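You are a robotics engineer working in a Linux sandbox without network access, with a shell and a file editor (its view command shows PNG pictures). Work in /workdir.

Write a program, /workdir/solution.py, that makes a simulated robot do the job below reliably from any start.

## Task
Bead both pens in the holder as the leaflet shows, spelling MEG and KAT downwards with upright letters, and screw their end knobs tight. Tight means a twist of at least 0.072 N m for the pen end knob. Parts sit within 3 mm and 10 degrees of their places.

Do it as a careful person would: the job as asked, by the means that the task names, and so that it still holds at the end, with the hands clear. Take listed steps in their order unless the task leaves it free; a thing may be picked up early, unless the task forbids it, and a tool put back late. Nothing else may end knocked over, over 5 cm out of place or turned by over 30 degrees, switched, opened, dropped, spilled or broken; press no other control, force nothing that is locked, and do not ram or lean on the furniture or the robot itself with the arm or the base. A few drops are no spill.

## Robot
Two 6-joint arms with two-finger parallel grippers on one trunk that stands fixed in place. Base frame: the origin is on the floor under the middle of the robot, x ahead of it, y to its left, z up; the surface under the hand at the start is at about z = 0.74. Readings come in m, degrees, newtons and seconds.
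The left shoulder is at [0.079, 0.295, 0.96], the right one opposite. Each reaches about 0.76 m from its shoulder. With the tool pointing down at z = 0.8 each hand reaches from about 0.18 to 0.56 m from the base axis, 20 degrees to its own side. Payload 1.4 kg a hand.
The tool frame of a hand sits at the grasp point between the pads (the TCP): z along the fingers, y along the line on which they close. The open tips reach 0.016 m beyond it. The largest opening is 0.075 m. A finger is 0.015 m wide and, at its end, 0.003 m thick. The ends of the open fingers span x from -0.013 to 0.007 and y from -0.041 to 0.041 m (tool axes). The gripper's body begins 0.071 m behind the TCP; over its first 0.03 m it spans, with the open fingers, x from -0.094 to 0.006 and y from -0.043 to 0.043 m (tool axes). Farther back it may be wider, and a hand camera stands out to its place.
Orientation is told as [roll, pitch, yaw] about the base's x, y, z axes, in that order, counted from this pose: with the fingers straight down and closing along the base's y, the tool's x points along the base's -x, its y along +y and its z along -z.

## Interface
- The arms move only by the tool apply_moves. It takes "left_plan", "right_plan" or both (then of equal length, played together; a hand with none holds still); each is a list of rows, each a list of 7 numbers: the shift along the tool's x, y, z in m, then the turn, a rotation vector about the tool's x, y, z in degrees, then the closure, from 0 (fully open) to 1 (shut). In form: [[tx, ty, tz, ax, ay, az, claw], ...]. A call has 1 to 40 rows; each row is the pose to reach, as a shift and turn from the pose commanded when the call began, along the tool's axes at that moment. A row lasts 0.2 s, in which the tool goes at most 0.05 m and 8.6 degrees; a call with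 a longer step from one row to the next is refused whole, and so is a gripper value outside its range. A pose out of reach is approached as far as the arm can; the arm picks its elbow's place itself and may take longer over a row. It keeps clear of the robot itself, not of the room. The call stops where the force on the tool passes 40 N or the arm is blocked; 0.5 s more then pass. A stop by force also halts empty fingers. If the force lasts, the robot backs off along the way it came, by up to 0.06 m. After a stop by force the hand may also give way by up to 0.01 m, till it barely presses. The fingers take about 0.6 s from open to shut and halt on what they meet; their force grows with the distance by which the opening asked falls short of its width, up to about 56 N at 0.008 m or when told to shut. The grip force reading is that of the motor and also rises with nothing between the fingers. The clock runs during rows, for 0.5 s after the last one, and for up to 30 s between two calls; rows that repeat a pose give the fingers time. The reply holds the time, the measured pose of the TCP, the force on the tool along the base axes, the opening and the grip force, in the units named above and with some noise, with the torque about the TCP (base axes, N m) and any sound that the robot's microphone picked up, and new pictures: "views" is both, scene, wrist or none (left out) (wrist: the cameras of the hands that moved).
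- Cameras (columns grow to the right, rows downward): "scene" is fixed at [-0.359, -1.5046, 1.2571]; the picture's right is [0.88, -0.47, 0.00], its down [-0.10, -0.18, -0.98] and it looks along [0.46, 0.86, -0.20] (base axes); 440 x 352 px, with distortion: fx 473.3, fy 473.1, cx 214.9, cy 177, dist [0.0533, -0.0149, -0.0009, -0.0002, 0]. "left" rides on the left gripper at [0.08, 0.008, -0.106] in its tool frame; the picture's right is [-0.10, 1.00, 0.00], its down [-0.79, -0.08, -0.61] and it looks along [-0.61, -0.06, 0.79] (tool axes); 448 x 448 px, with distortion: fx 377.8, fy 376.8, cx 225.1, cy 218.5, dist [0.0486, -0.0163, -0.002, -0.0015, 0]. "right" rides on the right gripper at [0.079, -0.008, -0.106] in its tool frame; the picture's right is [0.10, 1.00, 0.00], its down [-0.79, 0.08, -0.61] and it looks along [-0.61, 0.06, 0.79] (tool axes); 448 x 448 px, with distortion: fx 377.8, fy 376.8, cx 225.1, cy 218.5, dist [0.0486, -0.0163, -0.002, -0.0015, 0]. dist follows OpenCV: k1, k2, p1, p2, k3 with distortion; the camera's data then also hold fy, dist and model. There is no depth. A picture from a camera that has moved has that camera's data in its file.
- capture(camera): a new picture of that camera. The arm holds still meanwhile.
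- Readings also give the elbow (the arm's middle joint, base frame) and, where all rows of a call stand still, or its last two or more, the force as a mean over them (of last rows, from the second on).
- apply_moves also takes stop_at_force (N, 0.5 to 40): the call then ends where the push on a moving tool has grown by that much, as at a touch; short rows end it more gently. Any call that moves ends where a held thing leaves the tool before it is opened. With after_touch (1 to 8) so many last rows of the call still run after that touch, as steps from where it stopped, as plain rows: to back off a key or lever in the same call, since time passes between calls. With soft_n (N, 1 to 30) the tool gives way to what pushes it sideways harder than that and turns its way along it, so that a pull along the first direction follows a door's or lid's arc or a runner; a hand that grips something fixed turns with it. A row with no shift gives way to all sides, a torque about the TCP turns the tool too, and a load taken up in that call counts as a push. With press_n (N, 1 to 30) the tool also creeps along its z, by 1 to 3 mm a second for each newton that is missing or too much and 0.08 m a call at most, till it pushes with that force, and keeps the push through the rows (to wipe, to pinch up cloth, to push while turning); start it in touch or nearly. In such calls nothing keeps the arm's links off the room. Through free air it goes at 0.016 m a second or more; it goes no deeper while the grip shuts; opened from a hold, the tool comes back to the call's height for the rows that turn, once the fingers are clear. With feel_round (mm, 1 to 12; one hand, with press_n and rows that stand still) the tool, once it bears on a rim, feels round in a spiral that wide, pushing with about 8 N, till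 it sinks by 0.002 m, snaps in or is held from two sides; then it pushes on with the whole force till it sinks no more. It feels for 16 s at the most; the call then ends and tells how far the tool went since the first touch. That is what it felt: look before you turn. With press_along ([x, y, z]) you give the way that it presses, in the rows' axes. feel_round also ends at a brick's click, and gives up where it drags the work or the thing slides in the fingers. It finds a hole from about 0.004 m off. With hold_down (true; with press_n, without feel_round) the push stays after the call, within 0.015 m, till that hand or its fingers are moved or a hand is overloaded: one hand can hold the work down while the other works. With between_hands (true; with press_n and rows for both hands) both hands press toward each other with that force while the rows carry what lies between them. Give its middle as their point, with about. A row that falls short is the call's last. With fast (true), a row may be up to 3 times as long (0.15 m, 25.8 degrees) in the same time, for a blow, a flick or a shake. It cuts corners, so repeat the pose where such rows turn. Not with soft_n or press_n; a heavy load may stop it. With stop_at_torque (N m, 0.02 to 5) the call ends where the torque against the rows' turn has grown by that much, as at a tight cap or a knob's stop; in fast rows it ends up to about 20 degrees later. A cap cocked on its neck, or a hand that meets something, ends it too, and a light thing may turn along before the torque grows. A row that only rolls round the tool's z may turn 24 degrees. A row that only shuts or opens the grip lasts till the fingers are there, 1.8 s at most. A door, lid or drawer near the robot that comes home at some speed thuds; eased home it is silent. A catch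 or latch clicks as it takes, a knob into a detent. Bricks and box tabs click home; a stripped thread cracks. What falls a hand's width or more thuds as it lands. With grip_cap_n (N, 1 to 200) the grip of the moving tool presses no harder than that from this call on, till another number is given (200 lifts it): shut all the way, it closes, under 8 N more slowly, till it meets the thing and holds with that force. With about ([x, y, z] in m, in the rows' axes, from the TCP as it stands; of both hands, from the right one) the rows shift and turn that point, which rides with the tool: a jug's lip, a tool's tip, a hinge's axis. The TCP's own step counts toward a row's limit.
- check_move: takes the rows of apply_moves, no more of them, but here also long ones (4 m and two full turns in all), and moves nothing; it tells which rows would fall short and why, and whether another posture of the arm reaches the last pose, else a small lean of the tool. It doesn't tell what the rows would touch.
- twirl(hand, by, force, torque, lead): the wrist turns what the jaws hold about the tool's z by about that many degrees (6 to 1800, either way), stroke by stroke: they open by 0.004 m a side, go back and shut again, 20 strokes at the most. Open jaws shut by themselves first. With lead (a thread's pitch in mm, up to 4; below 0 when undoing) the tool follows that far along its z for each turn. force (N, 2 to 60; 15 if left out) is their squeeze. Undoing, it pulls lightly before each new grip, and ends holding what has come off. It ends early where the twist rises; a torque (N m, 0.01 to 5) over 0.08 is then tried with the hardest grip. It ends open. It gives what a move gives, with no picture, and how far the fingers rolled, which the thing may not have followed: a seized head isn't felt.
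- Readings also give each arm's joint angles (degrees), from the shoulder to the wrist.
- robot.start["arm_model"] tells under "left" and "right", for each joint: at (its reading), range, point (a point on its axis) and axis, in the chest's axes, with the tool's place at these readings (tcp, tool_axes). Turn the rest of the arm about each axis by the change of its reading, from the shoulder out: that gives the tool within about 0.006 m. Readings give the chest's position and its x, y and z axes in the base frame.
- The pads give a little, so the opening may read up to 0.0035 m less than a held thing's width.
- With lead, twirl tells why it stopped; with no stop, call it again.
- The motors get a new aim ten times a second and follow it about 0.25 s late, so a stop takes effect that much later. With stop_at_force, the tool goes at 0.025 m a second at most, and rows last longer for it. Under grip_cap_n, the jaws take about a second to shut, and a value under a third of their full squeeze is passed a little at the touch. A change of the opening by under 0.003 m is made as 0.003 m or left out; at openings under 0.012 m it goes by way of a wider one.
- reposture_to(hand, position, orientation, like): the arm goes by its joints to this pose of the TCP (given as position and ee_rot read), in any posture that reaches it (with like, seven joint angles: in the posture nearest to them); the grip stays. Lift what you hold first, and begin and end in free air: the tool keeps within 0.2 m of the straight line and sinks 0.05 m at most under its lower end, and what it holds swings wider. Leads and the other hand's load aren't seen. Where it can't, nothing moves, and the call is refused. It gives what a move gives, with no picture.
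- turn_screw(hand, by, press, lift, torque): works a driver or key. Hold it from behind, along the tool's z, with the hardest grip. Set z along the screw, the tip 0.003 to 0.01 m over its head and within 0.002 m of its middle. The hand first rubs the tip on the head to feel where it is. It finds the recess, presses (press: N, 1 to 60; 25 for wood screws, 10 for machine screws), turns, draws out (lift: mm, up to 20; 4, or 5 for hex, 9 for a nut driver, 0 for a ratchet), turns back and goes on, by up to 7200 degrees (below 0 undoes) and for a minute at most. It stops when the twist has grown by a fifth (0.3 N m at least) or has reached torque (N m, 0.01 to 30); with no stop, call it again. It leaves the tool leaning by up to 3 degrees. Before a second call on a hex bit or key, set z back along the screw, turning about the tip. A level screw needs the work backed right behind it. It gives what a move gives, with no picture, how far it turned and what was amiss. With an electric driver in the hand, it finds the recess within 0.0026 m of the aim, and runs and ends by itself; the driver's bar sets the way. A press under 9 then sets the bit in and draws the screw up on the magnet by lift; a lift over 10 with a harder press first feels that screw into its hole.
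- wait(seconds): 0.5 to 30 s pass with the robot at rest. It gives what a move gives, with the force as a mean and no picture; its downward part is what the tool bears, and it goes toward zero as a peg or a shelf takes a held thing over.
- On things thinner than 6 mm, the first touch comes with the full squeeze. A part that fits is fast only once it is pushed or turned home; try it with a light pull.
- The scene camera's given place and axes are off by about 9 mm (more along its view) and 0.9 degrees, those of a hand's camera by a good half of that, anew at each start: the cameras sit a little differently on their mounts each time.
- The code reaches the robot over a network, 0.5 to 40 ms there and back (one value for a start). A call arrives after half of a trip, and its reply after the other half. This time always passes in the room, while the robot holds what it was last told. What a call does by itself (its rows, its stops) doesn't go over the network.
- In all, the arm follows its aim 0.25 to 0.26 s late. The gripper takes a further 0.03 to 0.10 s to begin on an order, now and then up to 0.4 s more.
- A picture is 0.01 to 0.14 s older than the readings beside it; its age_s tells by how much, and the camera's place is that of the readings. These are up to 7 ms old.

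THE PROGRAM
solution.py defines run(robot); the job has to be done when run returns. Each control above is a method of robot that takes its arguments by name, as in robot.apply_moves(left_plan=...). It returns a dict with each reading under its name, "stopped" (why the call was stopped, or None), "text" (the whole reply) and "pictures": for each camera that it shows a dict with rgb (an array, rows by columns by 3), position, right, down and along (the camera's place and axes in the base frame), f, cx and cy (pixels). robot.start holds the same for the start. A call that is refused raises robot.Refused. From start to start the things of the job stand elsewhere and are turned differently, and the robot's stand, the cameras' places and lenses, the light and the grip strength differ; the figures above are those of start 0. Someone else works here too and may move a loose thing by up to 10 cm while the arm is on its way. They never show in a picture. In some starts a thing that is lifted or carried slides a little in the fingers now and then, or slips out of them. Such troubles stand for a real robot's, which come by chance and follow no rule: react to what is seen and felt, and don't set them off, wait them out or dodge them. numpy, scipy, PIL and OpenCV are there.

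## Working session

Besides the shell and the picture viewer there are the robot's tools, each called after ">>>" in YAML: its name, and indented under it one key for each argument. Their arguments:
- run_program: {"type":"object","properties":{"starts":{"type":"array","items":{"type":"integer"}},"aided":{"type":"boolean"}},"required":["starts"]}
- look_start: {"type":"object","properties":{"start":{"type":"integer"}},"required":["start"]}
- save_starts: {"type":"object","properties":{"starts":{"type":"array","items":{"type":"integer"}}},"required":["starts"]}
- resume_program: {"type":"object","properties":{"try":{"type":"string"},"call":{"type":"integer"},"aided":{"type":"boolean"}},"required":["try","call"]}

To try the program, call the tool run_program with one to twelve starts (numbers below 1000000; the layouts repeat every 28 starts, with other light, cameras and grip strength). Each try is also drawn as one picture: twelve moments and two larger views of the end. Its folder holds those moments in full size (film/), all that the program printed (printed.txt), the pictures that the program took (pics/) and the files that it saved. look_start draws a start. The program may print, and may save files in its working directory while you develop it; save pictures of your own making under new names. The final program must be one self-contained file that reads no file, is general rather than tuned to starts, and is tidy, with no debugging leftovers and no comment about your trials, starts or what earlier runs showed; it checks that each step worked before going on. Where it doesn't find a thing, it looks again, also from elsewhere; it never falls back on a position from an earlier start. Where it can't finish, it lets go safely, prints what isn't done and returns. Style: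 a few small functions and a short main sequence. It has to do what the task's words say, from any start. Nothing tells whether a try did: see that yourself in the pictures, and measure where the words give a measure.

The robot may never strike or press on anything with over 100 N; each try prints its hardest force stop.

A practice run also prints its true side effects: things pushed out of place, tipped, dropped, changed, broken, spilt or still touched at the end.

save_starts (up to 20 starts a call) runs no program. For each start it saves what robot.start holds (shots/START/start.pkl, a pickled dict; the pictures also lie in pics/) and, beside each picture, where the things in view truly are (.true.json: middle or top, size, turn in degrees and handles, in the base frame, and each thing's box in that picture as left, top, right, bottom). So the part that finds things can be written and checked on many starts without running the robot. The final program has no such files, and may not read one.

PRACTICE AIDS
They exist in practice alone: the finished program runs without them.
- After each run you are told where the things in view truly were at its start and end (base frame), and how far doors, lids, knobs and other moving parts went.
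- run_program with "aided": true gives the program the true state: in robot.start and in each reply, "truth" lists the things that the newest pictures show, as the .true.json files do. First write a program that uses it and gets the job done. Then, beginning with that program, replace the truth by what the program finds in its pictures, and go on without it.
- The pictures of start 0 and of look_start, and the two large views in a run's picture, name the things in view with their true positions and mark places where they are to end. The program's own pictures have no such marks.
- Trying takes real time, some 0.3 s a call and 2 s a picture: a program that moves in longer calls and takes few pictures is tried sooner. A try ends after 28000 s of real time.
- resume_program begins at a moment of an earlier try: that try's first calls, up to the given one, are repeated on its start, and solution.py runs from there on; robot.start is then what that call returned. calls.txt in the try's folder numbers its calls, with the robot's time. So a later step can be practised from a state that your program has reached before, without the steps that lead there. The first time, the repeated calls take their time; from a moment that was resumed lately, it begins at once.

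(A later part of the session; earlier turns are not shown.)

View /workdir/tmp/a.png

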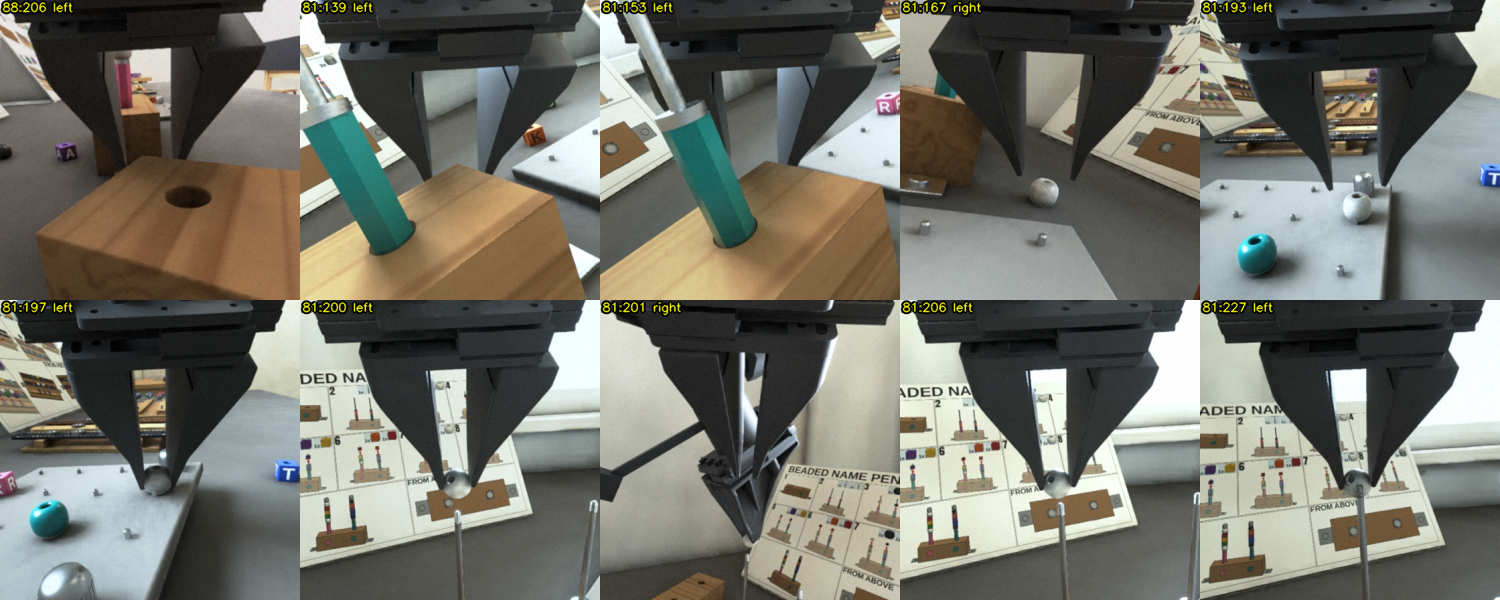

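```bash
cd /workdir && wc -l parts/*.py && cat parts/00_head.py parts/10_geom.py parts/20_kin.py parts/25_arm.py
```

```text
   28 parts/00_head.py
  101 parts/10_geom.py
   33 parts/20_kin.py
  103 parts/25_arm.py
  113 parts/30_shot.py
   45 parts/32_shapes.py
   75 parts/35_fit.py
  105 parts/40_calibrate.py
  261 parts/50_find.py
  120 parts/55_bench.py
   70 parts/58_survey.py
   67 parts/60_travel.py
  225 parts/65_grasp.py
   78 parts/68_fetch.py
   69 parts/70_pens.py
   92 parts/75_thread.py
  142 parts/80_knob.py
   43 parts/90_main.py
 1770 total
"""Beads the two name pens as the leaflet shows and screws their end knobs tight.

Lengths are in metres and angles in radians. A pose is a 4 x 4 matrix in the base frame.
"""
from copy import copy
from dataclasses import dataclass, field, replace
from functools import cached_property
from itertools import combinations, product

import cv2
import numpy as np
from scipy.linalg import block_diag
from scipy.optimize import least_squares
from scipy.spatial.distance import cdist
from scipy.spatial.transform import Rotation

MM, DEG = 1e-3, np.pi / 180
X, Y, Z = np.eye(3)
TABLE = 0.74
# The leaflet: the beads of each pen from the bottom up, which spell MEG and KAT from the top down.
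NAMES = {"pink": ("white", "green", "yellow", "red", "white"), "teal": ("black", "blue", "purple", "orange", "black")}
ATTEMPTS = 4


class Trouble(Exception):
    """A step that could not be done."""


# ---------------------------------------------------------------- geometry

def turn(axis, angle):
    return Rotation.from_rotvec(np.asarray(angle)[..., None] * axis).as_matrix()


def pose(place=(0, 0, 0), axes=np.eye(3)):
    result = np.zeros(np.broadcast_shapes(np.shape(place)[:-1], np.shape(axes)[:-2]) + (4, 4))
    result[..., :3, :3], result[..., :3, 3], result[..., 3, 3] = axes, place, 1
    return result


def carry(frame, points):
    """Points given in a frame (or in each of many frames), in the frame's parent."""
    return points @ np.swapaxes(frame[..., :3, :3], -1, -2) + frame[..., None, :3, 3]


def inverse(frame):
    return np.linalg.inv(frame)


def rotation_vector(axes):
    return Rotation.from_matrix(axes).as_rotvec()


def shifted(frame, changes):
    """A pose shifted along the base's axes and turned about its own origin."""
    return pose(frame[:3, 3] + changes[..., :3], Rotation.from_rotvec(changes[..., 3:]).as_matrix() @ frame[:3, :3])


def difference(start, end):
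    """The change that takes one pose to another."""
    return np.r_[end[:3, 3] - start[:3, 3], rotation_vector(end[:3, :3] @ start[:3, :3].T)]


def between(start, end, count):
    return shifted(start, np.linspace(0, 1, count + 1)[1:, None] * difference(start, end))


def raised(frame, height):
    return pose(height * Z) @ frame


def yaw_of(frame):
    return np.arctan2(frame[1, 0], frame[0, 0])


def unit(vectors):
    return vectors / np.linalg.norm(vectors, axis=-1, keepdims=True)


def across(way):
    """Two directions square to a way and to each other."""
    return np.linalg.svd(way[None])[2][1:]


def all_ways(*choices):
    return [values.ravel() for values in np.meshgrid(*choices)]


def wrap(angle, period=2 * np.pi):
    return (angle + period / 2) % period - period / 2


DOWN = np.diag([-1.0, 1.0, -1.0])


def aim(heading, tilt, roll=0.0):
    """Tool axes with the fingers tilted from straight down towards a heading."""
    return turn(Z, heading) @ turn(Y, -np.asarray(tilt)) @ turn(Z, roll) @ DOWN


@dataclass
class Box:
    pose: np.ndarray
    half: np.ndarray

    def distance(self, points):
        beyond = np.abs((points - self.pose[:3, 3]) @ self.pose[:3, :3]) - self.half
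        return np.linalg.norm(np.maximum(beyond, 0), axis=-1) + np.minimum(beyond.max(-1), 0)

    @property
    def top(self):
        return self.pose[2, 3] + self.half[2]

    def spans(self, points):
        """Whether some points lie over or under the box."""
        return self.distance(points * [1, 1, 0] + self.pose[2, 3] * Z) < MM

    def hides(self, points, eye):
        start, rays = (eye - self.pose[:3, 3]) @ self.pose[:3, :3], (points - eye) @ self.pose[:3, :3] + 1e-12
        inner = np.sign(rays) * (self.half - 2 * MM)
        enters, leaves = ((-inner - start) / rays).max(-1), ((inner - start) / rays).min(-1)
        return (enters < np.minimum(leaves, 1)) & (leaves > 0)


def box_round(frame, parts):
    low, high = np.vstack(parts).min(0), np.vstack(parts).max(0)
    return Box(frame @ pose((low + high) / 2), (high - low) / 2)


# ---------------------------------------------------------------- the arms

SHOULDER, UPPER_ARM, FOREARM, WRIST = 0.02 * X, 0.264 * Z, 0.245 * X + 0.06 * Z, -0.074 * Z
HAND = np.array([-0.044, 0, -0.1663])
JOINT_AXES = (Z, Y, Y, Y, X, Z)
JOINT_RANGE = np.array([[-140, -86, -62, -176.5, -85, -115], [140, 116, 83, -3.5, 85, 115]]) * DEG


def links(base, joints):
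    """The frames of the six joints and of the tool, for one posture or many."""
    offsets = (base, SHOULDER, UPPER_ARM, FOREARM, WRIST, 0 * Z)
    frames = [np.eye(4)]
    for offset, axis, angle in zip(offsets, JOINT_AXES, np.moveaxis(joints, -1, 0)):
        frames.append(frames[-1] @ pose(offset, turn(axis, angle)))
    return frames[1:] + [frames[-1] @ pose(HAND, DOWN)]


def posture(base, tool):
    """The joint angles, elbow up, for one tool pose or many; NaN where it is too far."""
    axes = tool[..., :3, :3] @ DOWN
    wrist = tool[..., :3, 3] - axes @ HAND - base
    swing = np.arctan2(wrist[..., 1], wrist[..., 0])
    pitch, side, roll = Rotation.from_matrix(turn(Z, -swing) @ axes).as_euler("YXZ").T
    out = np.hypot(wrist[..., 0], wrist[..., 1]) - SHOULDER[0] - WRIST[2] * np.sin(pitch)
    up = wrist[..., 2] - WRIST[2] * np.cos(pitch)
    upper, fore = UPPER_ARM[2], np.linalg.norm(FOREARM)
    cosine = (out ** 2 + up ** 2 - upper ** 2 - fore ** 2) / (2 * upper * fore)
    bend = np.arccos(np.where(np.abs(cosine) <= 1, cosine, np.nan))
    shoulder = np.arctan2(out, up) - np.arctan2(fore * np.sin(bend), upper + fore * np.cos(bend))
    elbow = bend - np.arctan2(FOREARM[0], FOREARM[2])
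    return np.stack([swing, shoulder, elbow, pitch - shoulder - elbow, side, roll], -1)


OPENING = 75 * MM
ROW_SHIFT, ROW_TURN, ROW_BEND = 36 * MM, 7 * DEG, 6 * DEG


class Arm:
    """One arm: its last readings, its calibration and its moves, all in true poses."""

    def __init__(self, robot, name, screens):
        self.robot, self.name, self.reading = robot, name, robot.start
        self.side = 1 if name == "left" else -1
        self.base = np.array(robot.start["chest position"]) + [0.06, 0.3 * self.side, 0]
        self.offsets, self.sag, self.stand = np.zeros(6), np.zeros(6), np.eye(4)
        camera = robot.start["pictures"][name]
        axes = Rotation.from_matrix(np.c_[camera["right"], camera["down"], camera["along"]]).as_matrix()
        self.mount = inverse(self.told) @ pose(camera["position"], axes)
        self.claw, self.held, self.balance, self.screens, self.barred = 0.0, None, np.ones(3), screens, []

    def read(self, what):
        return self.reading[f"{self.name}_{what}"]

    @property
    def motors(self):
        angles = np.delete(self.read("joint angles"), 2) - [0, 0, 90, 90, 90, 0]
        return angles * [-self.side, 1, 1, 1, self.side, self.side] * DEG

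    @property
    def told(self):
        """The tool's pose as the motors tell it."""
        axes = Rotation.from_euler("xyz", self.read("ee_rot"), degrees=True).as_matrix()
        return pose(self.read("position"), axes @ DOWN)

    @property
    def tool(self):
        return self.correction(self.motors) @ self.told

    def bend(self, joints):
        """How far the joints truly lie from their readings: offsets, and sag under the hand's weight."""
        frames = links(self.base, joints)
        levers = [np.cross(frame[..., :3, :3] @ axis, frames[-1][..., :3, 3] - frame[..., :3, 3])[..., 2]
                  for frame, axis in zip(frames, JOINT_AXES)]
        return self.offsets - self.sag * np.stack(levers, -1)

    def correction(self, motors, play=0.0):
        true = self.stand @ links(self.base, motors + self.bend(motors) + play)[-1]
        return true @ inverse(links(self.base, motors)[-1])

    def motors_for(self, tools):
        joints = np.nan_to_num(posture(self.base, inverse(self.stand) @ tools), nan=np.pi)
        return joints - self.bend(joints)

    def reaches(self, tools):
        motors = self.motors_for(tools)
        return ((motors > JOINT_RANGE[0]) & (motors < JOINT_RANGE[1])).all(-1)

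    def play(self, steps, claws=None, **options):
        """Plays rows, given as poses seen from the tool; returns why they were stopped, or None."""
        claws = [self.claw] * len(steps) if claws is None else claws
        rows = np.c_[steps[:, :3, 3], rotation_vector(steps[:, :3, :3]) / DEG, claws]
        self.reading = self.robot.apply_moves(**{f"{self.name}_plan": rows.tolist()}, **options)
        self.claw = float(claws[-1])
        return self.reading["stopped"]

    def follow(self, motors, pace=1.0, **options):
        """Goes through postures that lie close together, at a share of the greatest pace and slower at the end."""
        motors = np.r_[self.motors[None], motors]
        tools = links(self.base, motors)[-1]
        steps = inverse(tools[:-1]) @ tools[1:]
        efforts = [np.linalg.norm(steps[:, :3, 3], axis=1) / ROW_SHIFT, np.abs(np.diff(motors[:, :3], axis=0)).max(1) / ROW_BEND,
                   np.linalg.norm(rotation_vector(steps[:, :3, :3]), axis=1) / ROW_TURN]
        total = np.r_[0, np.cumsum(np.max(efforts, 0))] / pace
        rows_left = np.arange(int(total[-1]) + 3)[::-1]
        stops = total[-1] - rows_left ** 2 / (rows_left + 2 * pace)
        picks = np.searchsorted(total, stops[stops >= 0] - 1e-9)
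        for part in np.array_split(picks, len(picks) // 40 + 1):
            stopped = self.play(inverse(self.told) @ tools[part], **options)
            if stopped:
                return stopped

    def glide(self, tool, **options):
        """Goes to a pose by the joints."""
        return self.follow(np.linspace(self.motors, self.motors_for(tool), 200), **options)

    def line(self, tool, pace=0.25, **options):
        """Goes straight to a pose."""
        return self.follow(self.motors_for(between(self.tool, tool, 200)), pace, **options)

    def settle(self, tool, within=0.6 * MM, tries=8):
        """Goes straight to a pose, and nudges the tool while the soft joints leave it off; its height counts half."""
        self.line(tool)
        for _ in range(tries):
            change = difference(self.tool, tool)
            if np.linalg.norm(change[:3] * [1, 1, 0.5]) < within:
                break
            self.line(shifted(self.tool, 0.6 * change))

    def open_to(self, width, rows=1, **options):
        return self.play(np.tile(np.eye(4), (rows, 1, 1)), [1 - width / OPENING] * rows, **options)

    def look(self):
        self.play(np.eye(4)[None], views="wrist")
        return Shot(self, self.reading["pictures"][self.name])
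```

```bash
cd /workdir && cat parts/55_bench.py parts/58_survey.py parts/60_travel.py
```

```text
# ---------------------------------------------------------------- what is known of the bench

PEGS = 2 * MM
BEAM = Box(pose((0.045, 0, 0.823)), np.array([0.12, 0.44, 0.033]))
SIDE_WALL = 0.46


class Bench:
    """The arms, and where the things are."""

    def __init__(self, robot):
        self.screens = []
        self.arms = self.left, self.right = Arm(robot, "left", self.screens), Arm(robot, "right", self.screens)
        self.holder = self.rack = self.board = None
        self.sockets, self.pens, self.pieces, self.clutter, self.looks = {}, {}, [], [], 0

    def other(self, arm):
        return self.right if arm is self.left else self.left

    @property
    def heading(self):
        return yaw_of(self.holder)

    @property
    def tabs(self):
        return box_round(self.holder, in_mm(block(24, 194, -46, -39)))

    @property
    def blocks(self):
        """The boxes on which a small thing may stand."""
        return [box_round(self.holder, HOLDER), box_round(self.rack, RACK), box_round(raised(self.board, PEGS), BOARD)]

    def floor(self, points):
        """The height of what things stand on at some points."""
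        return np.max([np.where(box.spans(points), box.top, TABLE) for box in self.blocks], 0)

    def remember(self, piece):
        if piece.shape is PEN:
            self.pens[piece.name] = piece
        else:
            self.pieces.append(piece)

    def forget(self, piece):
        self.pens = {name: pen for name, pen in self.pens.items() if pen is not piece}
        self.pieces = [other for other in self.pieces if other is not piece]

    def boxes(self, but=None):
        """The large things, without one that is being handled and the block that a small one stands on."""
        wall = Box(pose(axes=self.holder[:3, :3]) @ pose((SIDE_WALL + 1) * Y), np.array([2, 1, 2]))
        blocks = [box for box in self.blocks if but is None or but.shape is PEN or not box.spans(but.place)]
        pens = [box_round(pen.pose, in_mm(block(17, 17, 0, 165))) for pen in self.pens.values() if pen is not but]
        return [BEAM, wall, self.tabs] + blocks + pens

    def balls(self, but=None):
        """The small things, as rows of x, y, z and radius."""
        pieces = [np.r_[piece.place, 9.5 * MM] for piece in self.pieces if piece is not but]
        return np.reshape(pieces + [np.r_[place, 18 * MM] for place in self.clutter], (-1, 4))

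    def room(self, points, but=None):
        """How far some points lie from the nearest thing."""
        balls = [np.linalg.norm(points - ball[:3], axis=-1) - ball[3] for ball in self.balls(but)]
        return np.min([box.distance(points) for box in self.boxes(but)] + balls, 0)

    def find_blocks(self, shots):
        away = np.linalg.norm((GRID - self.holder[:3, 3])[..., :2], axis=-1)
        self.screens.clear()
        self.rack = find_block(shots, RACK, woodness, (away > 0.08) & (away < 0.36), self.rack)
        self.board = find_block(shots, BOARD, lightness, (away > 0.1) & (away < 0.33), self.board)
        self.screens += self.blocks[:2]

    def level(self, shots):
        """Sets the calibration level by the tops of the blocks."""
        blocks = ((self.holder, HOLDER), (self.rack, RACK), (self.board, BOARD))
        corners = np.vstack([carry(frame, shape[1]) for frame, shape in blocks])
        heights = np.repeat([TABLE + np.ptp(shape[0][:, 2]) for _, shape in blocks], 8)
        change = levelling(corners, heights)
        for arm in self.arms:
            arm.stand = change @ arm.stand
        for shot in shots:
            shot.tool = change @ shot.tool
        self.holder, self.rack, self.board = [pose((change @ frame)[:3, 3], turn(Z, yaw_of(frame))) for frame, _ in blocks]

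    def read_dots(self, shots):
        """Notes which socket belongs to which colour."""
        for socket in SOCKETS:
            dot = carry(self.holder, (socket + DOT)[None])[0]
            facing = sorted(watching(shots, dot, 30), key=lambda shot: unit(shot.eye - dot) @ self.holder[:3, 0])
            self.sockets[hue_at(facing[:3], dot, NAMES)] = carry(self.holder, socket[None])[0]

    def find_pens(self, shots):
        """Notes the pens that stand in the rack."""
        for hole in carry(self.rack, RACK_HOLES):
            guess = pose(hole - 34 * MM * Z, self.rack[:3, :3] @ turn(Z, 30 * DEG))
            own = watching(shots, hole + 25 * MM * Z)
            if len(own) > 1:
                pen = Pen(hue_at(own, hole + 20 * MM * Z, NAMES), guess).fitted(own, upright(1.5 * MM, MM, 0, 2 * DEG), reach=4, wobble=1)
                note('pen', pen.name, pen.place, pen.pose[:3, 2], round(pen.clarity, 2))
                if pen.name in self.sockets and pen.clarity > 0.35:
                    self.pens[pen.name] = pen

    def find_pieces(self, shots):
        """Notes all that looks like a bead or a knob, and where the table is cluttered with other things."""
        points = GRID + (self.floor(GRID) + 7 * MM)[..., None] * Z
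        spots = overhead(shots, Shot.spottiness, points)
        busy = cv2.medianBlur(np.uint8(100 * spots), 25) / 100 - np.median(spots[spots > 0])
        fittings = np.r_[carry(self.holder, SOCKETS), carry(self.rack, RACK_HOLES)]
        self.pieces, self.clutter = [], []
        for cell in peaks(spots, 12 * MM, 0.6):
            own = watching(shots, points[cell])
            if self.tabs.distance(points[cell]) < 5 * MM or cdist([points[cell]], fittings).min() < 2 * BEAD:
                continue
            if busy[cell] > 0.1:
                self.clutter.append(points[cell])
            elif len(own) > 1:
                piece = identify(own, points[cell])
                if all(np.linalg.norm(piece.place - other.place) > 10 * MM for other in self.pieces):
                    self.pieces.append(piece)
        for p in self.pieces: note('piece', p.name, p.place, 'up', p.pose[2, 2].round(1), round(p.clarity, 2))


# ---------------------------------------------------------------- the first look round

# For the left arm: x, y and z of the tool, its heading, tilt and roll in degrees, and the closure.
SURVEY = np.array([(0.24, 0.22, 0.99, 0, 0, 0, 0.9), (0.22, 0.26, 1.0, 35, 0, 0, 0.25), (0.38, 0.26, 0.965, 15, 0, 0, 0.25),
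                   (0.5, 0.25, 0.96, 10, 15, 0, 0.25), (0.44, 0.27, 0.96, -10, 25, 25, 0.9), (0.45, 0.28, 0.96, -55, 10, 0, 0.25),
                   (0.52, 0.2, 0.955, -25, 12, 0, 0.25), (0.56, 0.1, 0.96, -15, 32, 0, 0.9), (0.48, 0.06, 0.96, 0, 20, -25, 0.25),
                   (0.36, -0.02, 0.96, 30, 12, 0, 0.25), (0.41, 0.12, 0.955, -10, 0, 0, 0.25), (0.33, 0.15, 0.98, -20, 42, 0, 0.9),
                   (0.3, 0.1, 0.97, 40, 8, 0, 0.9), (0.25, 0.05, 0.99, 0, 0, 0, 0.25), (0.27, 0.24, 0.98, -45, 5, 0, 0.25)])


def resting(arm):
    return pose((0.21, 0.31 * arm.side, 1.07), aim(0, 25 * DEG))


def sweep(arm, swing):
    """Shots of the table from well above the things, with the pattern swung about the arm's shoulder."""
    shots, swung = [], pose(arm.base, turn(Z, swing)) @ pose(-arm.base)
    for x, y, z, heading, tilt, roll, arm.claw in SURVEY:
        arm.glide(swung @ pose((x, y * arm.side, z), aim(heading * arm.side * DEG, tilt * DEG, roll * arm.side * DEG)))
        shots.append(arm.look())
    arm.glide(resting(arm))
    return shots


def survey(bench, inwards):
    return [shot for arm in bench.arms for shot in sweep(arm, -arm.side * inwards)]


def survey_aside(bench, inwards):
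    """More shots where the work stands off to one side."""
    arm = bench.left if bench.heading > 0 else bench.right
    return sweep(arm, bench.heading - arm.side * inwards) if abs(bench.heading) > 20 * DEG else []


def take_stock(bench, inwards):
    """Calibrates the arms and finds everything."""
    bench.screens.clear()
    bench.rack = bench.board = None
    for arm in bench.arms:
        arm.glide(resting(arm))
    shots = survey(bench, inwards)
    calibrate(bench.arms, shots)
    bench.holder = find_block(shots, HOLDER, woodness)
    more = survey_aside(bench, inwards)
    if more:
        shots += more
        calibrate(bench.arms, shots)
        bench.holder = find_block(shots, HOLDER, woodness)
    bench.find_blocks(shots)
    bench.level(shots)
    bench.read_dots(shots)
    bench.find_pens(shots)
    bench.find_pieces(shots)
    checkpoint((bench, shots), 'survey')
    if set(bench.sockets) != set(NAMES):
        raise Trouble("the dots on the holder were not read")


def look_again(bench):
    """Finds the loose things anew, from other places than before."""
    bench.looks += 1
    inwards = bench.looks % 3 * 7 * DEG
    park(bench)
    shots = survey(bench, inwards) + survey_aside(bench, inwards)
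    bench.find_blocks(shots)
    bench.find_pens(shots)
    bench.find_pieces(shots)
    checkpoint((bench, shots), 'again')


# ---------------------------------------------------------------- keeping clear of things

# The hand as balls: x, y, z and radius in the tool's frame.
FINGER_BALLS = np.vstack([np.interp([0, 0.07, 0.16, 0.28, 0.45, 0.7, 1], [0, 1], [0, 1])[:, None] * np.subtract(root, tip) + tip
                          for tip, root in [((3.5, 1, 11.5, 3), (-6, 12, -55, 14)), ((1, 1, 11.5, 3), (-32, 12, -55, 14)),
                                            ((-1.5, 1, 11.5, 3), (-62, 12, -55, 14))]]) * MM
BODY_BALLS = np.array([(x, y, -88, 23) for x in (-15, -44, -75) for y in (-27, 0, 27)]
                      + [(-44, 0, -125, 40), (-44, 0, -166, 40), (-95, 0, -170, 36), (86, 0, -114, 21), (55, 0, -122, 14), (25, 0, -126, 14)]) * MM
OWN_ARM = Box(pose(0.08 * Z), np.array([0.05, 0.05, 0.18]))
HIGH, ARMS_APART = 0.97, 50 * MM


def as_balls(arm, motors, width):
    """The centres, in each posture, and the radii of balls that stand for the hand, its load and the forearm."""
    frames = [arm.stand @ frame for frame in links(arm.base, motors + arm.bend(motors))]
    fingers = [(FINGER_BALLS + [0, width / 2, 0, 0]) * [1, side, 1, 1] for side in (1, -1)]
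    load = [np.r_[arm.held.point(height), 8 * MM] for height in np.arange(0, np.vstack(arm.held.shape)[:, 2].max(), BEAD)] if arm.held else []
    balls = np.vstack([BODY_BALLS, *load, *fingers])
    forearm = np.linspace(0.4, 1, 5)[:, None] * FOREARM
    centres = [carry(frames[-1], balls[:, :3]), carry(frames[2], forearm), carry(frames[3], WRIST[None] / 2)]
    return np.concatenate(centres, -2), np.r_[balls[:, 3], [35 * MM] * 6]


def clearance(bench, arm, motors, width, but=None):
    """How far an arm keeps from the things, the other arm and (but for the fingertips) the table, in each posture."""
    centres, radii = as_balls(arm, motors, width)
    other = bench.other(arm)
    balls = np.r_[bench.balls(but), np.column_stack(as_balls(other, other.motors, other.read("grip_width"))) + [0, 0, 0, ARMS_APART]]
    distances = [np.where(radii > 8 * MM, centres[..., 2] - bench.floor(centres), 1)] + [box.distance(centres) for box in bench.boxes(but)]
    distances.append([(cdist(own, balls[:, :3]) - balls[:, 3]).min(1) for own in centres])
    distances.append(np.where(radii < 30 * MM, OWN_ARM.distance(carry(inverse(links(arm.base, motors)[1]), centres)), 1))
    return (np.min(distances, 0) - radii).min(-1)


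def lifted(arm, tool, height):
    """A pose above the given one, drawn in towards the arm as far as its reach asks."""
    inwards = unit((arm.base - tool[:3, 3]) * [1, 1, 0])
    shifts = np.linspace(0, 0.2, 21)[:, None] * inwards + max(height - tool[2, 3], 0) * Z
    choices = pose(shifts) @ tool
    return choices[np.argmax(arm.reaches(choices))] if arm.reaches(choices).any() else tool


def travel(bench, arm, goal, but=None):
    """Takes the tool to a pose by the way that best keeps clear of everything."""
    start, ways = arm.tool, []
    width = max(arm.read("grip_width"), OPENING * (1 - arm.claw))
    for leaving, arriving in product((0, 0.84, HIGH, HIGH + 0.1), repeat=2):
        stops = [arm.motors, *arm.motors_for(np.array([lifted(arm, start, leaving), lifted(arm, goal, arriving), goal]))]
        motors = np.vstack([np.linspace(a, b, 100) for a, b in zip(stops, stops[1:])])
        gaps = clearance(bench, arm, motors[::4], width, but)
        lengths = np.linalg.norm(np.diff(np.r_[motors[::4], motors[-1:]], axis=0), axis=1)
        ways.append((lengths @ (1 + 300 * np.exp(-gaps / (7 * MM))), gaps.min(), motors))
    _, gap, motors = min(ways, key=lambda way: way[0])
    note('travel', arm.name, goal[:3, 3].round(3), 'gap', round(gap / MM)) if gap < 8 * MM else 0
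    stopped = arm.follow(motors)
    if stopped or np.linalg.norm(difference(arm.tool, goal)[:3]) > 25 * MM:
        arm.barred.append(motors[-1])
        raise Trouble(f"the {arm.name} arm was held up on its way")


def park(bench, *arms):
    """Draws the arms back, first the one that is less in the thick of things."""
    for arm in sorted(arms or bench.arms, key=lambda arm: -np.linalg.norm(arm.tool[:3, 3] - bench.holder[:3, 3])):
        if np.linalg.norm(difference(arm.tool, resting(arm))[:3]) > 30 * MM:
            travel(bench, arm, resting(arm))
```

```bash
cd /workdir && cat parts/65_grasp.py parts/68_fetch.py parts/70_pens.py
```

```text
# ---------------------------------------------------------------- looking closely

# Points in the tool's frame: where a thing sits in the pads, and where things are seen well from near and from farther off.
PAD, NEAR, FAR = np.array([[2.2, 0, 9.9], [15, 0, 50], [0, 0, 145]]) * MM
GAPE = 28 * MM


def tool_at(point, axes, pad=PAD):
    """The tool poses with some axes that put a point of the hand at a point in the room."""
    return pose(point - (axes @ pad[..., None])[..., 0], axes)


def bearing(arm, place):
    return np.arctan2(*(place - arm.base)[1::-1])


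def span(arm, places):
    return np.linalg.norm((places - arm.base)[..., :2], axis=-1)


def hindrance(bench, arm, tools, but=None, approach=0 * Z, width=GAPE):
    """For each tool pose and its approach a cost that grows near things, a straight elbow and postures that were barred."""
    pairs, costs = np.array([tools, pose(approach) @ tools]), np.full(len(tools), np.inf)
    usable = arm.reaches(pairs.reshape(-1, 4, 4)).reshape(2, -1).all(0)
    if usable.any():
        motors = arm.motors_for(pairs[:, usable].reshape(-1, 4, 4))
        gaps = clearance(bench, arm, motors, width, but).reshape(2, -1).min(0)
        slack = motors[:, 2].reshape(2, -1).min(0) - JOINT_RANGE[0, 2]
        costs[usable] = np.where(gaps > 0, 20 * np.exp(-np.abs(gaps) / (3 * MM)), np.inf) + np.exp(-slack / (10 * DEG))
        for barred in arm.barred:
            costs[usable] += 5 * np.exp(-((motors[-usable.sum():] - barred) ** 2).sum(1) / (25 * DEG) ** 2)
    return costs


def viewpoints(bench, arm, place, spot, tilt, heading=None, count=1):
    """Tool poses that show a place well, each from another side, at about a tilt and a heading."""
    ways, tilts, scales = all_ways(bearing(arm, place) + np.arange(-100, 101, 10) * DEG, np.arange(-10, 66, 5) * DEG, [1, 1.3, 1.7, 2.3, 3.2])
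    tools = tool_at(place, aim(ways, tilts), spot * scales[:, None])
    eyes = (tools @ arm.mount)[:, :3, 3]
    boxes = [box for box in bench.boxes() if box.distance(place) > 8 * MM]
    hidden = np.mean([np.any([box.hides(eyes, point) for box in boxes], 0) for point in place + ring(12 * MM, corners=6)], 0)
    costs = 3 * hindrance(bench, arm, tools) + 20 * hidden + 2 * np.abs(tilts - tilt) + scales
    costs += 0.3 * np.abs(ways - bearing(arm, place)) if heading is None else 3 * np.abs(wrap(ways - heading))
    if costs.min() == np.inf:
        raise Trouble(f"the {arm.name} hand cannot get a look at {place.round(2)}")
    chosen, sights = [], unit(eyes - place)
    for _ in range(count):
        chosen.append(np.argmin(costs))
        costs += 5 * np.exp((sights @ sights[chosen[-1]] - 1) / 0.1)
    note('  views', arm.name, [(round(ways[k] / DEG), round(tilts[k] / DEG), scales[k], round(hidden[k], 1)) for k in chosen])
    return tools[sorted(chosen, key=lambda k: ways[k])]


def look_round(bench, arm, place, spot=NEAR, tilt=35 * DEG, count=3):
    """Shots of a place from several sides."""
    shots, arm.claw = [], 0.4
    for tool in viewpoints(bench, arm, place, spot, tilt, count=count):
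        travel(bench, arm, tool)
        shots.append(arm.look())
    return shots


def examine(bench, arm, piece):
    """Takes a close look at what was noted as a piece; returns what is there, or None."""
    shots = look_round(bench, arm, piece.place)
    seen = identify(shots, piece.place * [1, 1, 0] + (bench.floor(piece.place) + 6 * MM) * Z)
    note('examine', piece.name, '->', seen.name, seen.place, ((seen.place - piece.place) / MM).round(1), 'up', seen.pose[2, 2].round(1), round(seen.clarity, 2), 'true', true_offset(seen))
    checkpoint((shots, piece, seen), 'close')
    bench.forget(piece)
    if seen.clarity < (0.4 if seen.stands and seen.shape is not CUBE else 0.55):
        return None
    seen.sure = True
    bench.remember(seen)
    return seen


# ---------------------------------------------------------------- taking hold and setting down

def squared_up(piece, tools):
    """The piece's axes, seen from each tool once the pads lie flat on it, and the angles by which they turn it."""
    axes = np.swapaxes(tools[..., :3, :3], -1, -2) @ piece.pose[:3, :3]
    flats = (axes @ piece.flats[np.argmax(axes[..., 1, :] @ piece.flats.T, -1), :, None])[..., 0]
    angles = np.arccos(np.minimum(flats[..., 1], 1)) * (piece.shape is not ROUND)
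    return turn(unit(np.cross(flats, Y) + 1e-12), angles) @ axes, angles


def lean_of(piece, axes):
    """The tilt of the tool at which a piece, held with the given axes, is nearest to upright."""
    lean = np.arctan2(-axes[..., 0, 2], -axes[..., 2, 2])
    return wrap(lean, np.pi) if piece.shape is ROUND else lean


def fits(bench, arm, piece, axes, socket, slack=0.0):
    """Whether a piece, held with the given axes, can be brought upright to its place over a socket."""
    leans = np.reshape(lean_of(piece, axes), -1)
    low, high = (43 * DEG, 56 * DEG) if piece.shape is PEN else (22 * DEG, 54 * DEG)
    farthest = socket + (0.08 if piece.shape is PEN else 0.135) * Z + (0.002 if slack else 0.008) * bench.holder[:3, 0]
    tools = tool_at(farthest, aim(np.full(len(leans), bench.heading), leans))
    return (np.abs(axes[..., 1, 2]) < 0.06) & (leans > low - slack) & (leans < high + slack) & arm.reaches(tools)


def over_floor(tools, floor):
    """Tool poses, raised where a fingertip would be under a height."""
    tips = carry(tools, np.vstack(both_fingers(FINGER[:1], 17 * MM)))[..., 2].min(-1)
    return pose(np.maximum(floor - tips, 0)[:, None] * Z) @ tools


def approach_to(piece, tools):
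    """The shift from each grasp to where the hand waits before it: over a bead, and before a standing pen."""
    return -30 * MM * unit(tools[..., :3, 2] * [1, 1, 0] + 1e-9) if piece.shape is PEN and piece.stands else 16 * MM * Z


def best_grasp(bench, arm, piece, socket):
    """The cost and the tool pose of the best grasp: one that fits the pen, else one that stands the piece up, else any."""
    side = min((piece.pose[:3, :3] @ piece.flats.T).T, key=lambda flat: abs(flat[2]))
    headings, tilts, rolls = all_ways(np.arctan2(side[1], side[0]) + np.arange(0, 360, 10) * DEG,
                                      np.arange(-40, 71, 5) * DEG, np.array([0, 15, -15, 30, -30, 45, -45, 60, -60]) * DEG)
    tools = over_floor(tool_at(piece.middle, aim(headings, tilts, rolls)), piece.middle[2] - BEAD / 2)
    axes, twists = squared_up(piece, tools)
    leans = lean_of(piece, axes)
    costs = np.minimum(np.where(np.abs(leans - 5 * DEG) < 56 * DEG, 6, 12) + 15 * axes[:, 1, 2] ** 2, 12)
    costs = np.where(fits(bench, arm, piece, axes, socket) & (rolls == 0), 3 * np.abs(leans - piece.best_lean), costs)
    costs += (60 if piece.shape is PEN else 12) * twists ** 2 + 15 * tools[:, 2, 1] ** 2 + 0.5 * wrap(headings - bearing(arm, piece.place)) ** 2
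    costs += hindrance(bench, arm, tools, piece, approach_to(piece, tools))
    k = np.argmin(costs); note('  grasp', arm.name, piece.name, round(costs[k], 1), 'h/t/r/twist/lean', (np.array([wrap(headings[k]), tilts[k], rolls[k], twists[k], leans[k]]) / DEG).round())
    return costs.min(), tools[np.argmin(costs)]


def holds(arm):
    return arm.held is not None and 7 * MM < arm.read("grip_width") < 20 * MM


def check_hold(arm):
    """Makes sure that the piece is still in the fingers, and notes how it sits there."""
    shot = arm.look()
    if not holds(arm):
        raise Trouble(f"the {arm.held.name} piece is not in the fingers")
    view = shot.from_hand()
    view.clear = np.ones_like(shot.clear)
    before = arm.held
    sight = unit((arm.held.middle - view.eye) * [1, 0, 1])
    shifts = np.array([2 * np.cross(sight, Y), 0.7 * sight, 0.2 * Y]) * MM
    arm.held = arm.held.spotted([view], shifts, (5 if arm.held.shape is CUBE else 1.5) * DEG * Y)
    note('hold', arm.held.name, (arm.held.middle / MM).round(1), 'moved', (difference(before.pose, arm.held.pose) / [MM, MM, MM, DEG, DEG, DEG]).round(1), round(arm.held.clarity, 2), shot.width, 'true', true_offset(arm.held.carried(arm.tool)))
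    return shot


def pick(bench, arm, piece, tool):
    """Takes a piece with the tool about in the given pose, and lifts it clear."""
    arm.claw = 1 - GAPE / OPENING
    travel(bench, arm, pose(approach_to(piece, tool)) @ tool, but=None if piece.shape is PEN else piece)
    seen = piece.sighted(arm.look(), 1.5 * MM)
    note('pick', piece.name, ((seen.middle - piece.middle) / MM).round(1), round(seen.clarity, 2), round(piece.clarity, 2))
    if seen.clarity < 0.45 * piece.clarity:
        raise Trouble(f"the {piece.name} piece is no longer where it was")
    arm.settle(pose(seen.middle - piece.middle) @ tool, within=0.8 * MM)
    axes, middle = squared_up(seen, arm.tool)[0], seen.carried(inverse(arm.tool)).middle * [1, 0, 1]
    arm.held = replace(seen, pose=pose(middle, axes) @ pose(-seen.carried(inverse(seen.pose)).middle))
    arm.open_to(0)
    bench.forget(piece)
    arm.line(raised(arm.tool, 55 * MM if piece.shape is PEN else 20 * MM))
    check_hold(arm)


def draw_out(bench, arm, piece):
    """Draws a piece that lies too far off, or too near another thing, over the table with a fingertip on its top."""
    paths = piece.place + np.linspace(0.3, 1, 6)[:, None, None] * ring(65 * MM)
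    end = paths[-1, np.argmin(np.exp(-bench.room(paths, piece) / (12 * MM)).sum(0) + 10 * span(arm, paths[-1]))]
    headings, tilts, rolls = all_ways(np.arange(-30, 31, 10) * DEG, np.arange(20, 76, 2.5) * DEG, np.arange(-75, 76, 15) * DEG)
    axes, corners = aim(bearing(arm, piece.place) + headings, tilts, rolls), np.vstack(both_fingers(FINGER[:1], 0))
    tools = tool_at(piece.place + BEAD / 2 * Z, axes, corners[np.argmin(axes[:, 2] @ corners.T, 1)])
    costs = hindrance(bench, arm, tools, piece, 10 * MM * Z, width=0) + headings ** 2 + (np.abs(rolls) - 45 * DEG) ** 2
    k = np.argmin(costs); note('draw', piece.name, round(costs[k], 1), 'h/t/r', (np.array([headings[k], tilts[k], rolls[k]]) / DEG).round(), ((end - piece.place) / MM).round())
    if costs.min() == np.inf:
        raise Trouble(f"the {piece.name} piece lies out of reach")
    tool, arm.claw = tools[np.argmin(costs)], 0.4
    travel(bench, arm, raised(tool, 20 * MM))
    shift = pose(piece.sighted(arm.look(), 1.5 * MM).place - piece.place)
    arm.open_to(0)
    arm.settle(raised(shift @ tool, 2 * MM), within=MM)
    note('  over', (shift[:3, 3] / MM).round(1), true_look(arm, piece.place))
    pressing = dict(press_n=2, press_along=(-arm.tool[2, :3]).tolist())
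    arm.open_to(0, rows=4, **pressing)
    note('  pressed', ((arm.tool - shift @ tool)[:3, 3] / MM).round(1), arm.read('force'))
    arm.line(pose(end - piece.place) @ arm.tool, 0.12, **pressing)
    note('  drawn', ((arm.tool - shift @ tool)[:3, 3] / MM).round(1), arm.read('force'), true_look(arm, end))
    arm.line(raised(arm.tool, 20 * MM))
    piece.pose = pose(end, piece.pose[:3, :3])


def free_spot(bench, arm):
    """A free place on the table before the holder that an arm reaches from all sides."""
    along, aside = all_ways(np.arange(-0.23, -0.09, 0.01), np.arange(-0.5, 0.3, 0.01))
    spots = carry(bench.holder, np.c_[along, aside, 0 * along]) * [1, 1, 0] + (TABLE + BEAD / 2) * Z
    return spots[np.argmin(np.exp(-bench.room(spots) / (25 * MM)) + 3 * np.abs(span(arm, spots) - 0.32) + span(bench.other(arm), spots))]


def set_down(bench, arm):
    """Sets the held piece on a free spot: upright if it can, else with its top towards the arm."""
    spot, held = free_spot(bench, arm), arm.held
    headings, tilts, rolls = all_ways(np.arange(-90, 91, 15) * DEG, np.arange(-40, 51, 5) * DEG, np.arange(-60, 61, 15) * DEG)
    axes = aim(bearing(arm, spot) + headings, tilts, rolls)
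    ups = axes @ held.pose[:3, 2]
    slants = np.arccos(np.clip(np.abs(ups[:, 2]) if held.shape is ROUND else ups[:, 2], -1, 1))
    lowest = ((held.shape[0] + held.place @ held.pose[:3, :3]) @ np.swapaxes(axes @ held.pose[:3, :3], 1, 2))[..., 2].min(1)
    tools = tool_at(spot, axes, held.middle)
    tools[:, 2, 3] = TABLE - lowest
    tools = over_floor(tools, TABLE)
    costs = 25 * wrap(slants, np.pi / 2) ** 2 + 7 * np.round(slants / (np.pi / 2)) + 2 * ups @ unit((spot - arm.base) * [1, 1, 0]) * (slants > 1)
    costs += 10 * tools[:, 2, 1] ** 2 + 0.3 * headings ** 2 + 0.3 * rolls ** 2 + hindrance(bench, arm, tools, approach=25 * MM * Z)
    tool = tools[np.argmin(costs)]
    k = np.argmin(costs); note('set down', held.name, spot, round(costs[k], 1), 'h/t/r/slant', (np.array([headings[k], tilts[k], rolls[k], slants[k]]) / DEG).round())
    travel(bench, arm, raised(tool, 25 * MM))
    arm.settle(tool, within=1.5 * MM)
    bench.remember(arm.held.carried(arm.tool))
    release(arm, 25 * MM * Z)


def release(arm, way):
    """Opens the fingers and draws them back."""
    arm.open_to(GAPE, grip_cap_n=200)
    arm.held = None
    arm.line(pose(way) @ arm.tool)


# ---------------------------------------------------------------- fetching

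WORK_AREA, REACH = 0.45, 0.77
AWKWARD = 22


def examine_pen(bench, arm, pen):
    shots = look_round(bench, arm, pen.point(0.08), FAR / 1.5, 45 * DEG)
    seen = pen.spotted(shots, np.diag([4, 4, 2]) * MM, (2 * DEG, 2 * DEG, 0))
    note('examine pen', pen.name, ((seen.middle - pen.middle) / MM).round(1), round(seen.clarity, 2), 'true', true_offset(seen))
    checkpoint((shots, pen, seen), 'close')
    bench.forget(pen)
    if seen.clarity < 0.35 or hue_at(shots, seen.middle, NAMES) != pen.name:
        return None
    bench.remember(seen)
    return seen


def candidates(bench, name, within):
    """What may be the thing of some name: first what was taken for it, then what has not been seen well."""
    if name in NAMES:
        return [bench.pens[name]] if name in bench.pens else []
    away = {piece: np.linalg.norm(piece.place - bench.holder[:3, 3]) for piece in bench.pieces}
    possible = [piece for piece in away if away[piece] < within and (piece.name == name or 0.33 < piece.clarity < 0.72 and not piece.sure)]
    return sorted(possible, key=lambda piece: (away[piece] > WORK_AREA, piece.name != name, away[piece]))


def find(bench, name, socket):
    """The arm that takes a thing best, and the thing as that arm has seen it from close by."""
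    for again in (False, True):
        if again:
            look_again(bench)
        for piece in candidates(bench, name, np.inf if again else WORK_AREA):
            arm = min(bench.arms, key=lambda arm: (best_grasp(bench, arm, piece, socket)[0], span(arm, piece.place)))
            if span(arm, piece.place) < REACH:
                park(bench, bench.other(arm))
                seen = (examine_pen if piece.shape is PEN else examine)(bench, arm, piece)
                if seen and seen.name == name:
                    return arm, seen
    raise Trouble(f"no {name} piece was found within reach")


def fetch(bench, name, socket):
    """Takes a thing so that it can go to its place over a socket, first setting it down better where needed."""
    for _ in range(6):
        park(bench)
        arm, piece = find(bench, name, socket)
        cost, tool = best_grasp(bench, arm, piece, socket)
        if cost > AWKWARD and piece.shape is not PEN and bench.floor(piece.place) == TABLE:
            draw_out(bench, arm, piece)
        elif cost < np.inf:
            pick(bench, arm, piece, tool)
            if fits(bench, arm, arm.held, arm.held.pose[:3, :3], socket, slack=3 * DEG).all():
                return arm
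            put_away(bench, arm)
    raise Trouble(f"the {name} piece could not be taken as needed")


def put_away(bench, arm):
    """Returns a held pen to the rack, and sets any other piece on the table."""
    if arm.held.shape is not PEN:
        return set_down(bench, arm)
    others = [pen.place for pen in bench.pens.values()] + [bench.holder[:3, 3]]
    hole = max(carry(bench.rack, RACK_HOLES), key=lambda hole: cdist([hole], others).min())
    heading = bearing(arm, hole)
    insert(bench, arm, hole, heading + wrap(yaw_of(bench.rack) - heading, 60 * DEG))


def let_go(bench):
    """Puts down what a hand still holds, and draws the arms back."""
    for arm in bench.arms:
        if holds(arm):
            put_away(bench, arm)
        elif arm.read("grip_width") < 20 * MM:
            release(arm, 0 * Z)
    park(bench)


# ---------------------------------------------------------------- putting things in their places

def lower(arm, tool):
    """Goes straight down to a pose unless something bars the way; returns the height that is left."""
    for _ in range(2):
        stopped = arm.line(tool, stop_at_force=12)
        note('lower', (difference(tool, arm.tool)[:3] / MM).round(1), arm.read('force'), bool(stopped))
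        if not stopped:
            break
    return arm.tool[2, 3] - tool[2, 3]


def holding_up(arm, point, heading):
    """The tool pose that holds a piece upright with its lower end at a point."""
    return tool_at(point, aim(heading, lean_of(arm.held, arm.held.pose[:3, :3])), arm.held.mouth)


def insert(bench, arm, hole, heading):
    """Lowers the held pen into a hole and leaves it there, trying a little to each side where it does not go in."""
    travel(bench, arm, holding_up(arm, hole + 15 * MM * Z, heading))
    for x, y, twist in ((0, 0, 0), (-4, 0, 6), (4, 0, -6), (0, -4, 15), (0, 4, -15), (0, 0, 30)):
        check_hold(arm)
        over = holding_up(arm, hole + np.array([x, y, 6]) * MM, heading + twist * DEG)
        arm.settle(over, within=MM)
        if lower(arm, raised(over, PEN_FOOT - hole[2] - 6 * MM)) < 18 * MM:
            bench.remember(arm.held.carried(arm.tool))
            return release(arm, approach_to(arm.held, arm.tool) + 10 * MM * Z)
        arm.line(raised(over, 5 * MM))
    raise Trouble(f"the {arm.held.name} pen does not go into its hole")


def inspect(bench, place):
    """Two shots of a place on the holder, by the hand that is nearest."""
    arm = min(bench.arms, key=lambda arm: np.linalg.norm(arm.tool[:3, 3] - place))
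    return look_round(bench, arm, place, 1.5 * NEAR, 45 * DEG, count=2)


def stands_in_holder(bench, pen):
    shots = inspect(bench, pen.point(COLLAR + BEAD))
    seen = pen.spotted(shots, np.diag([2, 2, 6]) * MM, (DEG, DEG, 0))
    note('stands', pen.name, ((seen.place - pen.place) / MM).round(1), round(seen.clarity, 2), 'true', true_offset(pen))
    checkpoint((shots, pen, seen), 'stands')
    return seen.clarity > 0.35 and seen.place[2] - pen.place[2] < 5 * MM


def persist(bench, step, done):
    """Makes attempts at a step until it is seen to be done."""
    for attempt in range(ATTEMPTS):
        try:
            let_go(bench)
            if attempt and done():
                return
            step()
            if done():
                return
            note('NOT SEATED')
        except Trouble as trouble:
            note('TROUBLE', trouble)
            print(f"Trying again, as {trouble}.")
    raise Trouble("a step failed again and again")


def seat_pen(bench, name):
    socket = bench.sockets[name]
    pen = Pen(name, pose((*socket[:2], PEN_FOOT), bench.holder[:3, :3]))
    persist(bench, lambda: insert(bench, fetch(bench, name, socket), socket, bench.heading), lambda: stands_in_holder(bench, pen))
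    bench.remember(pen)
```

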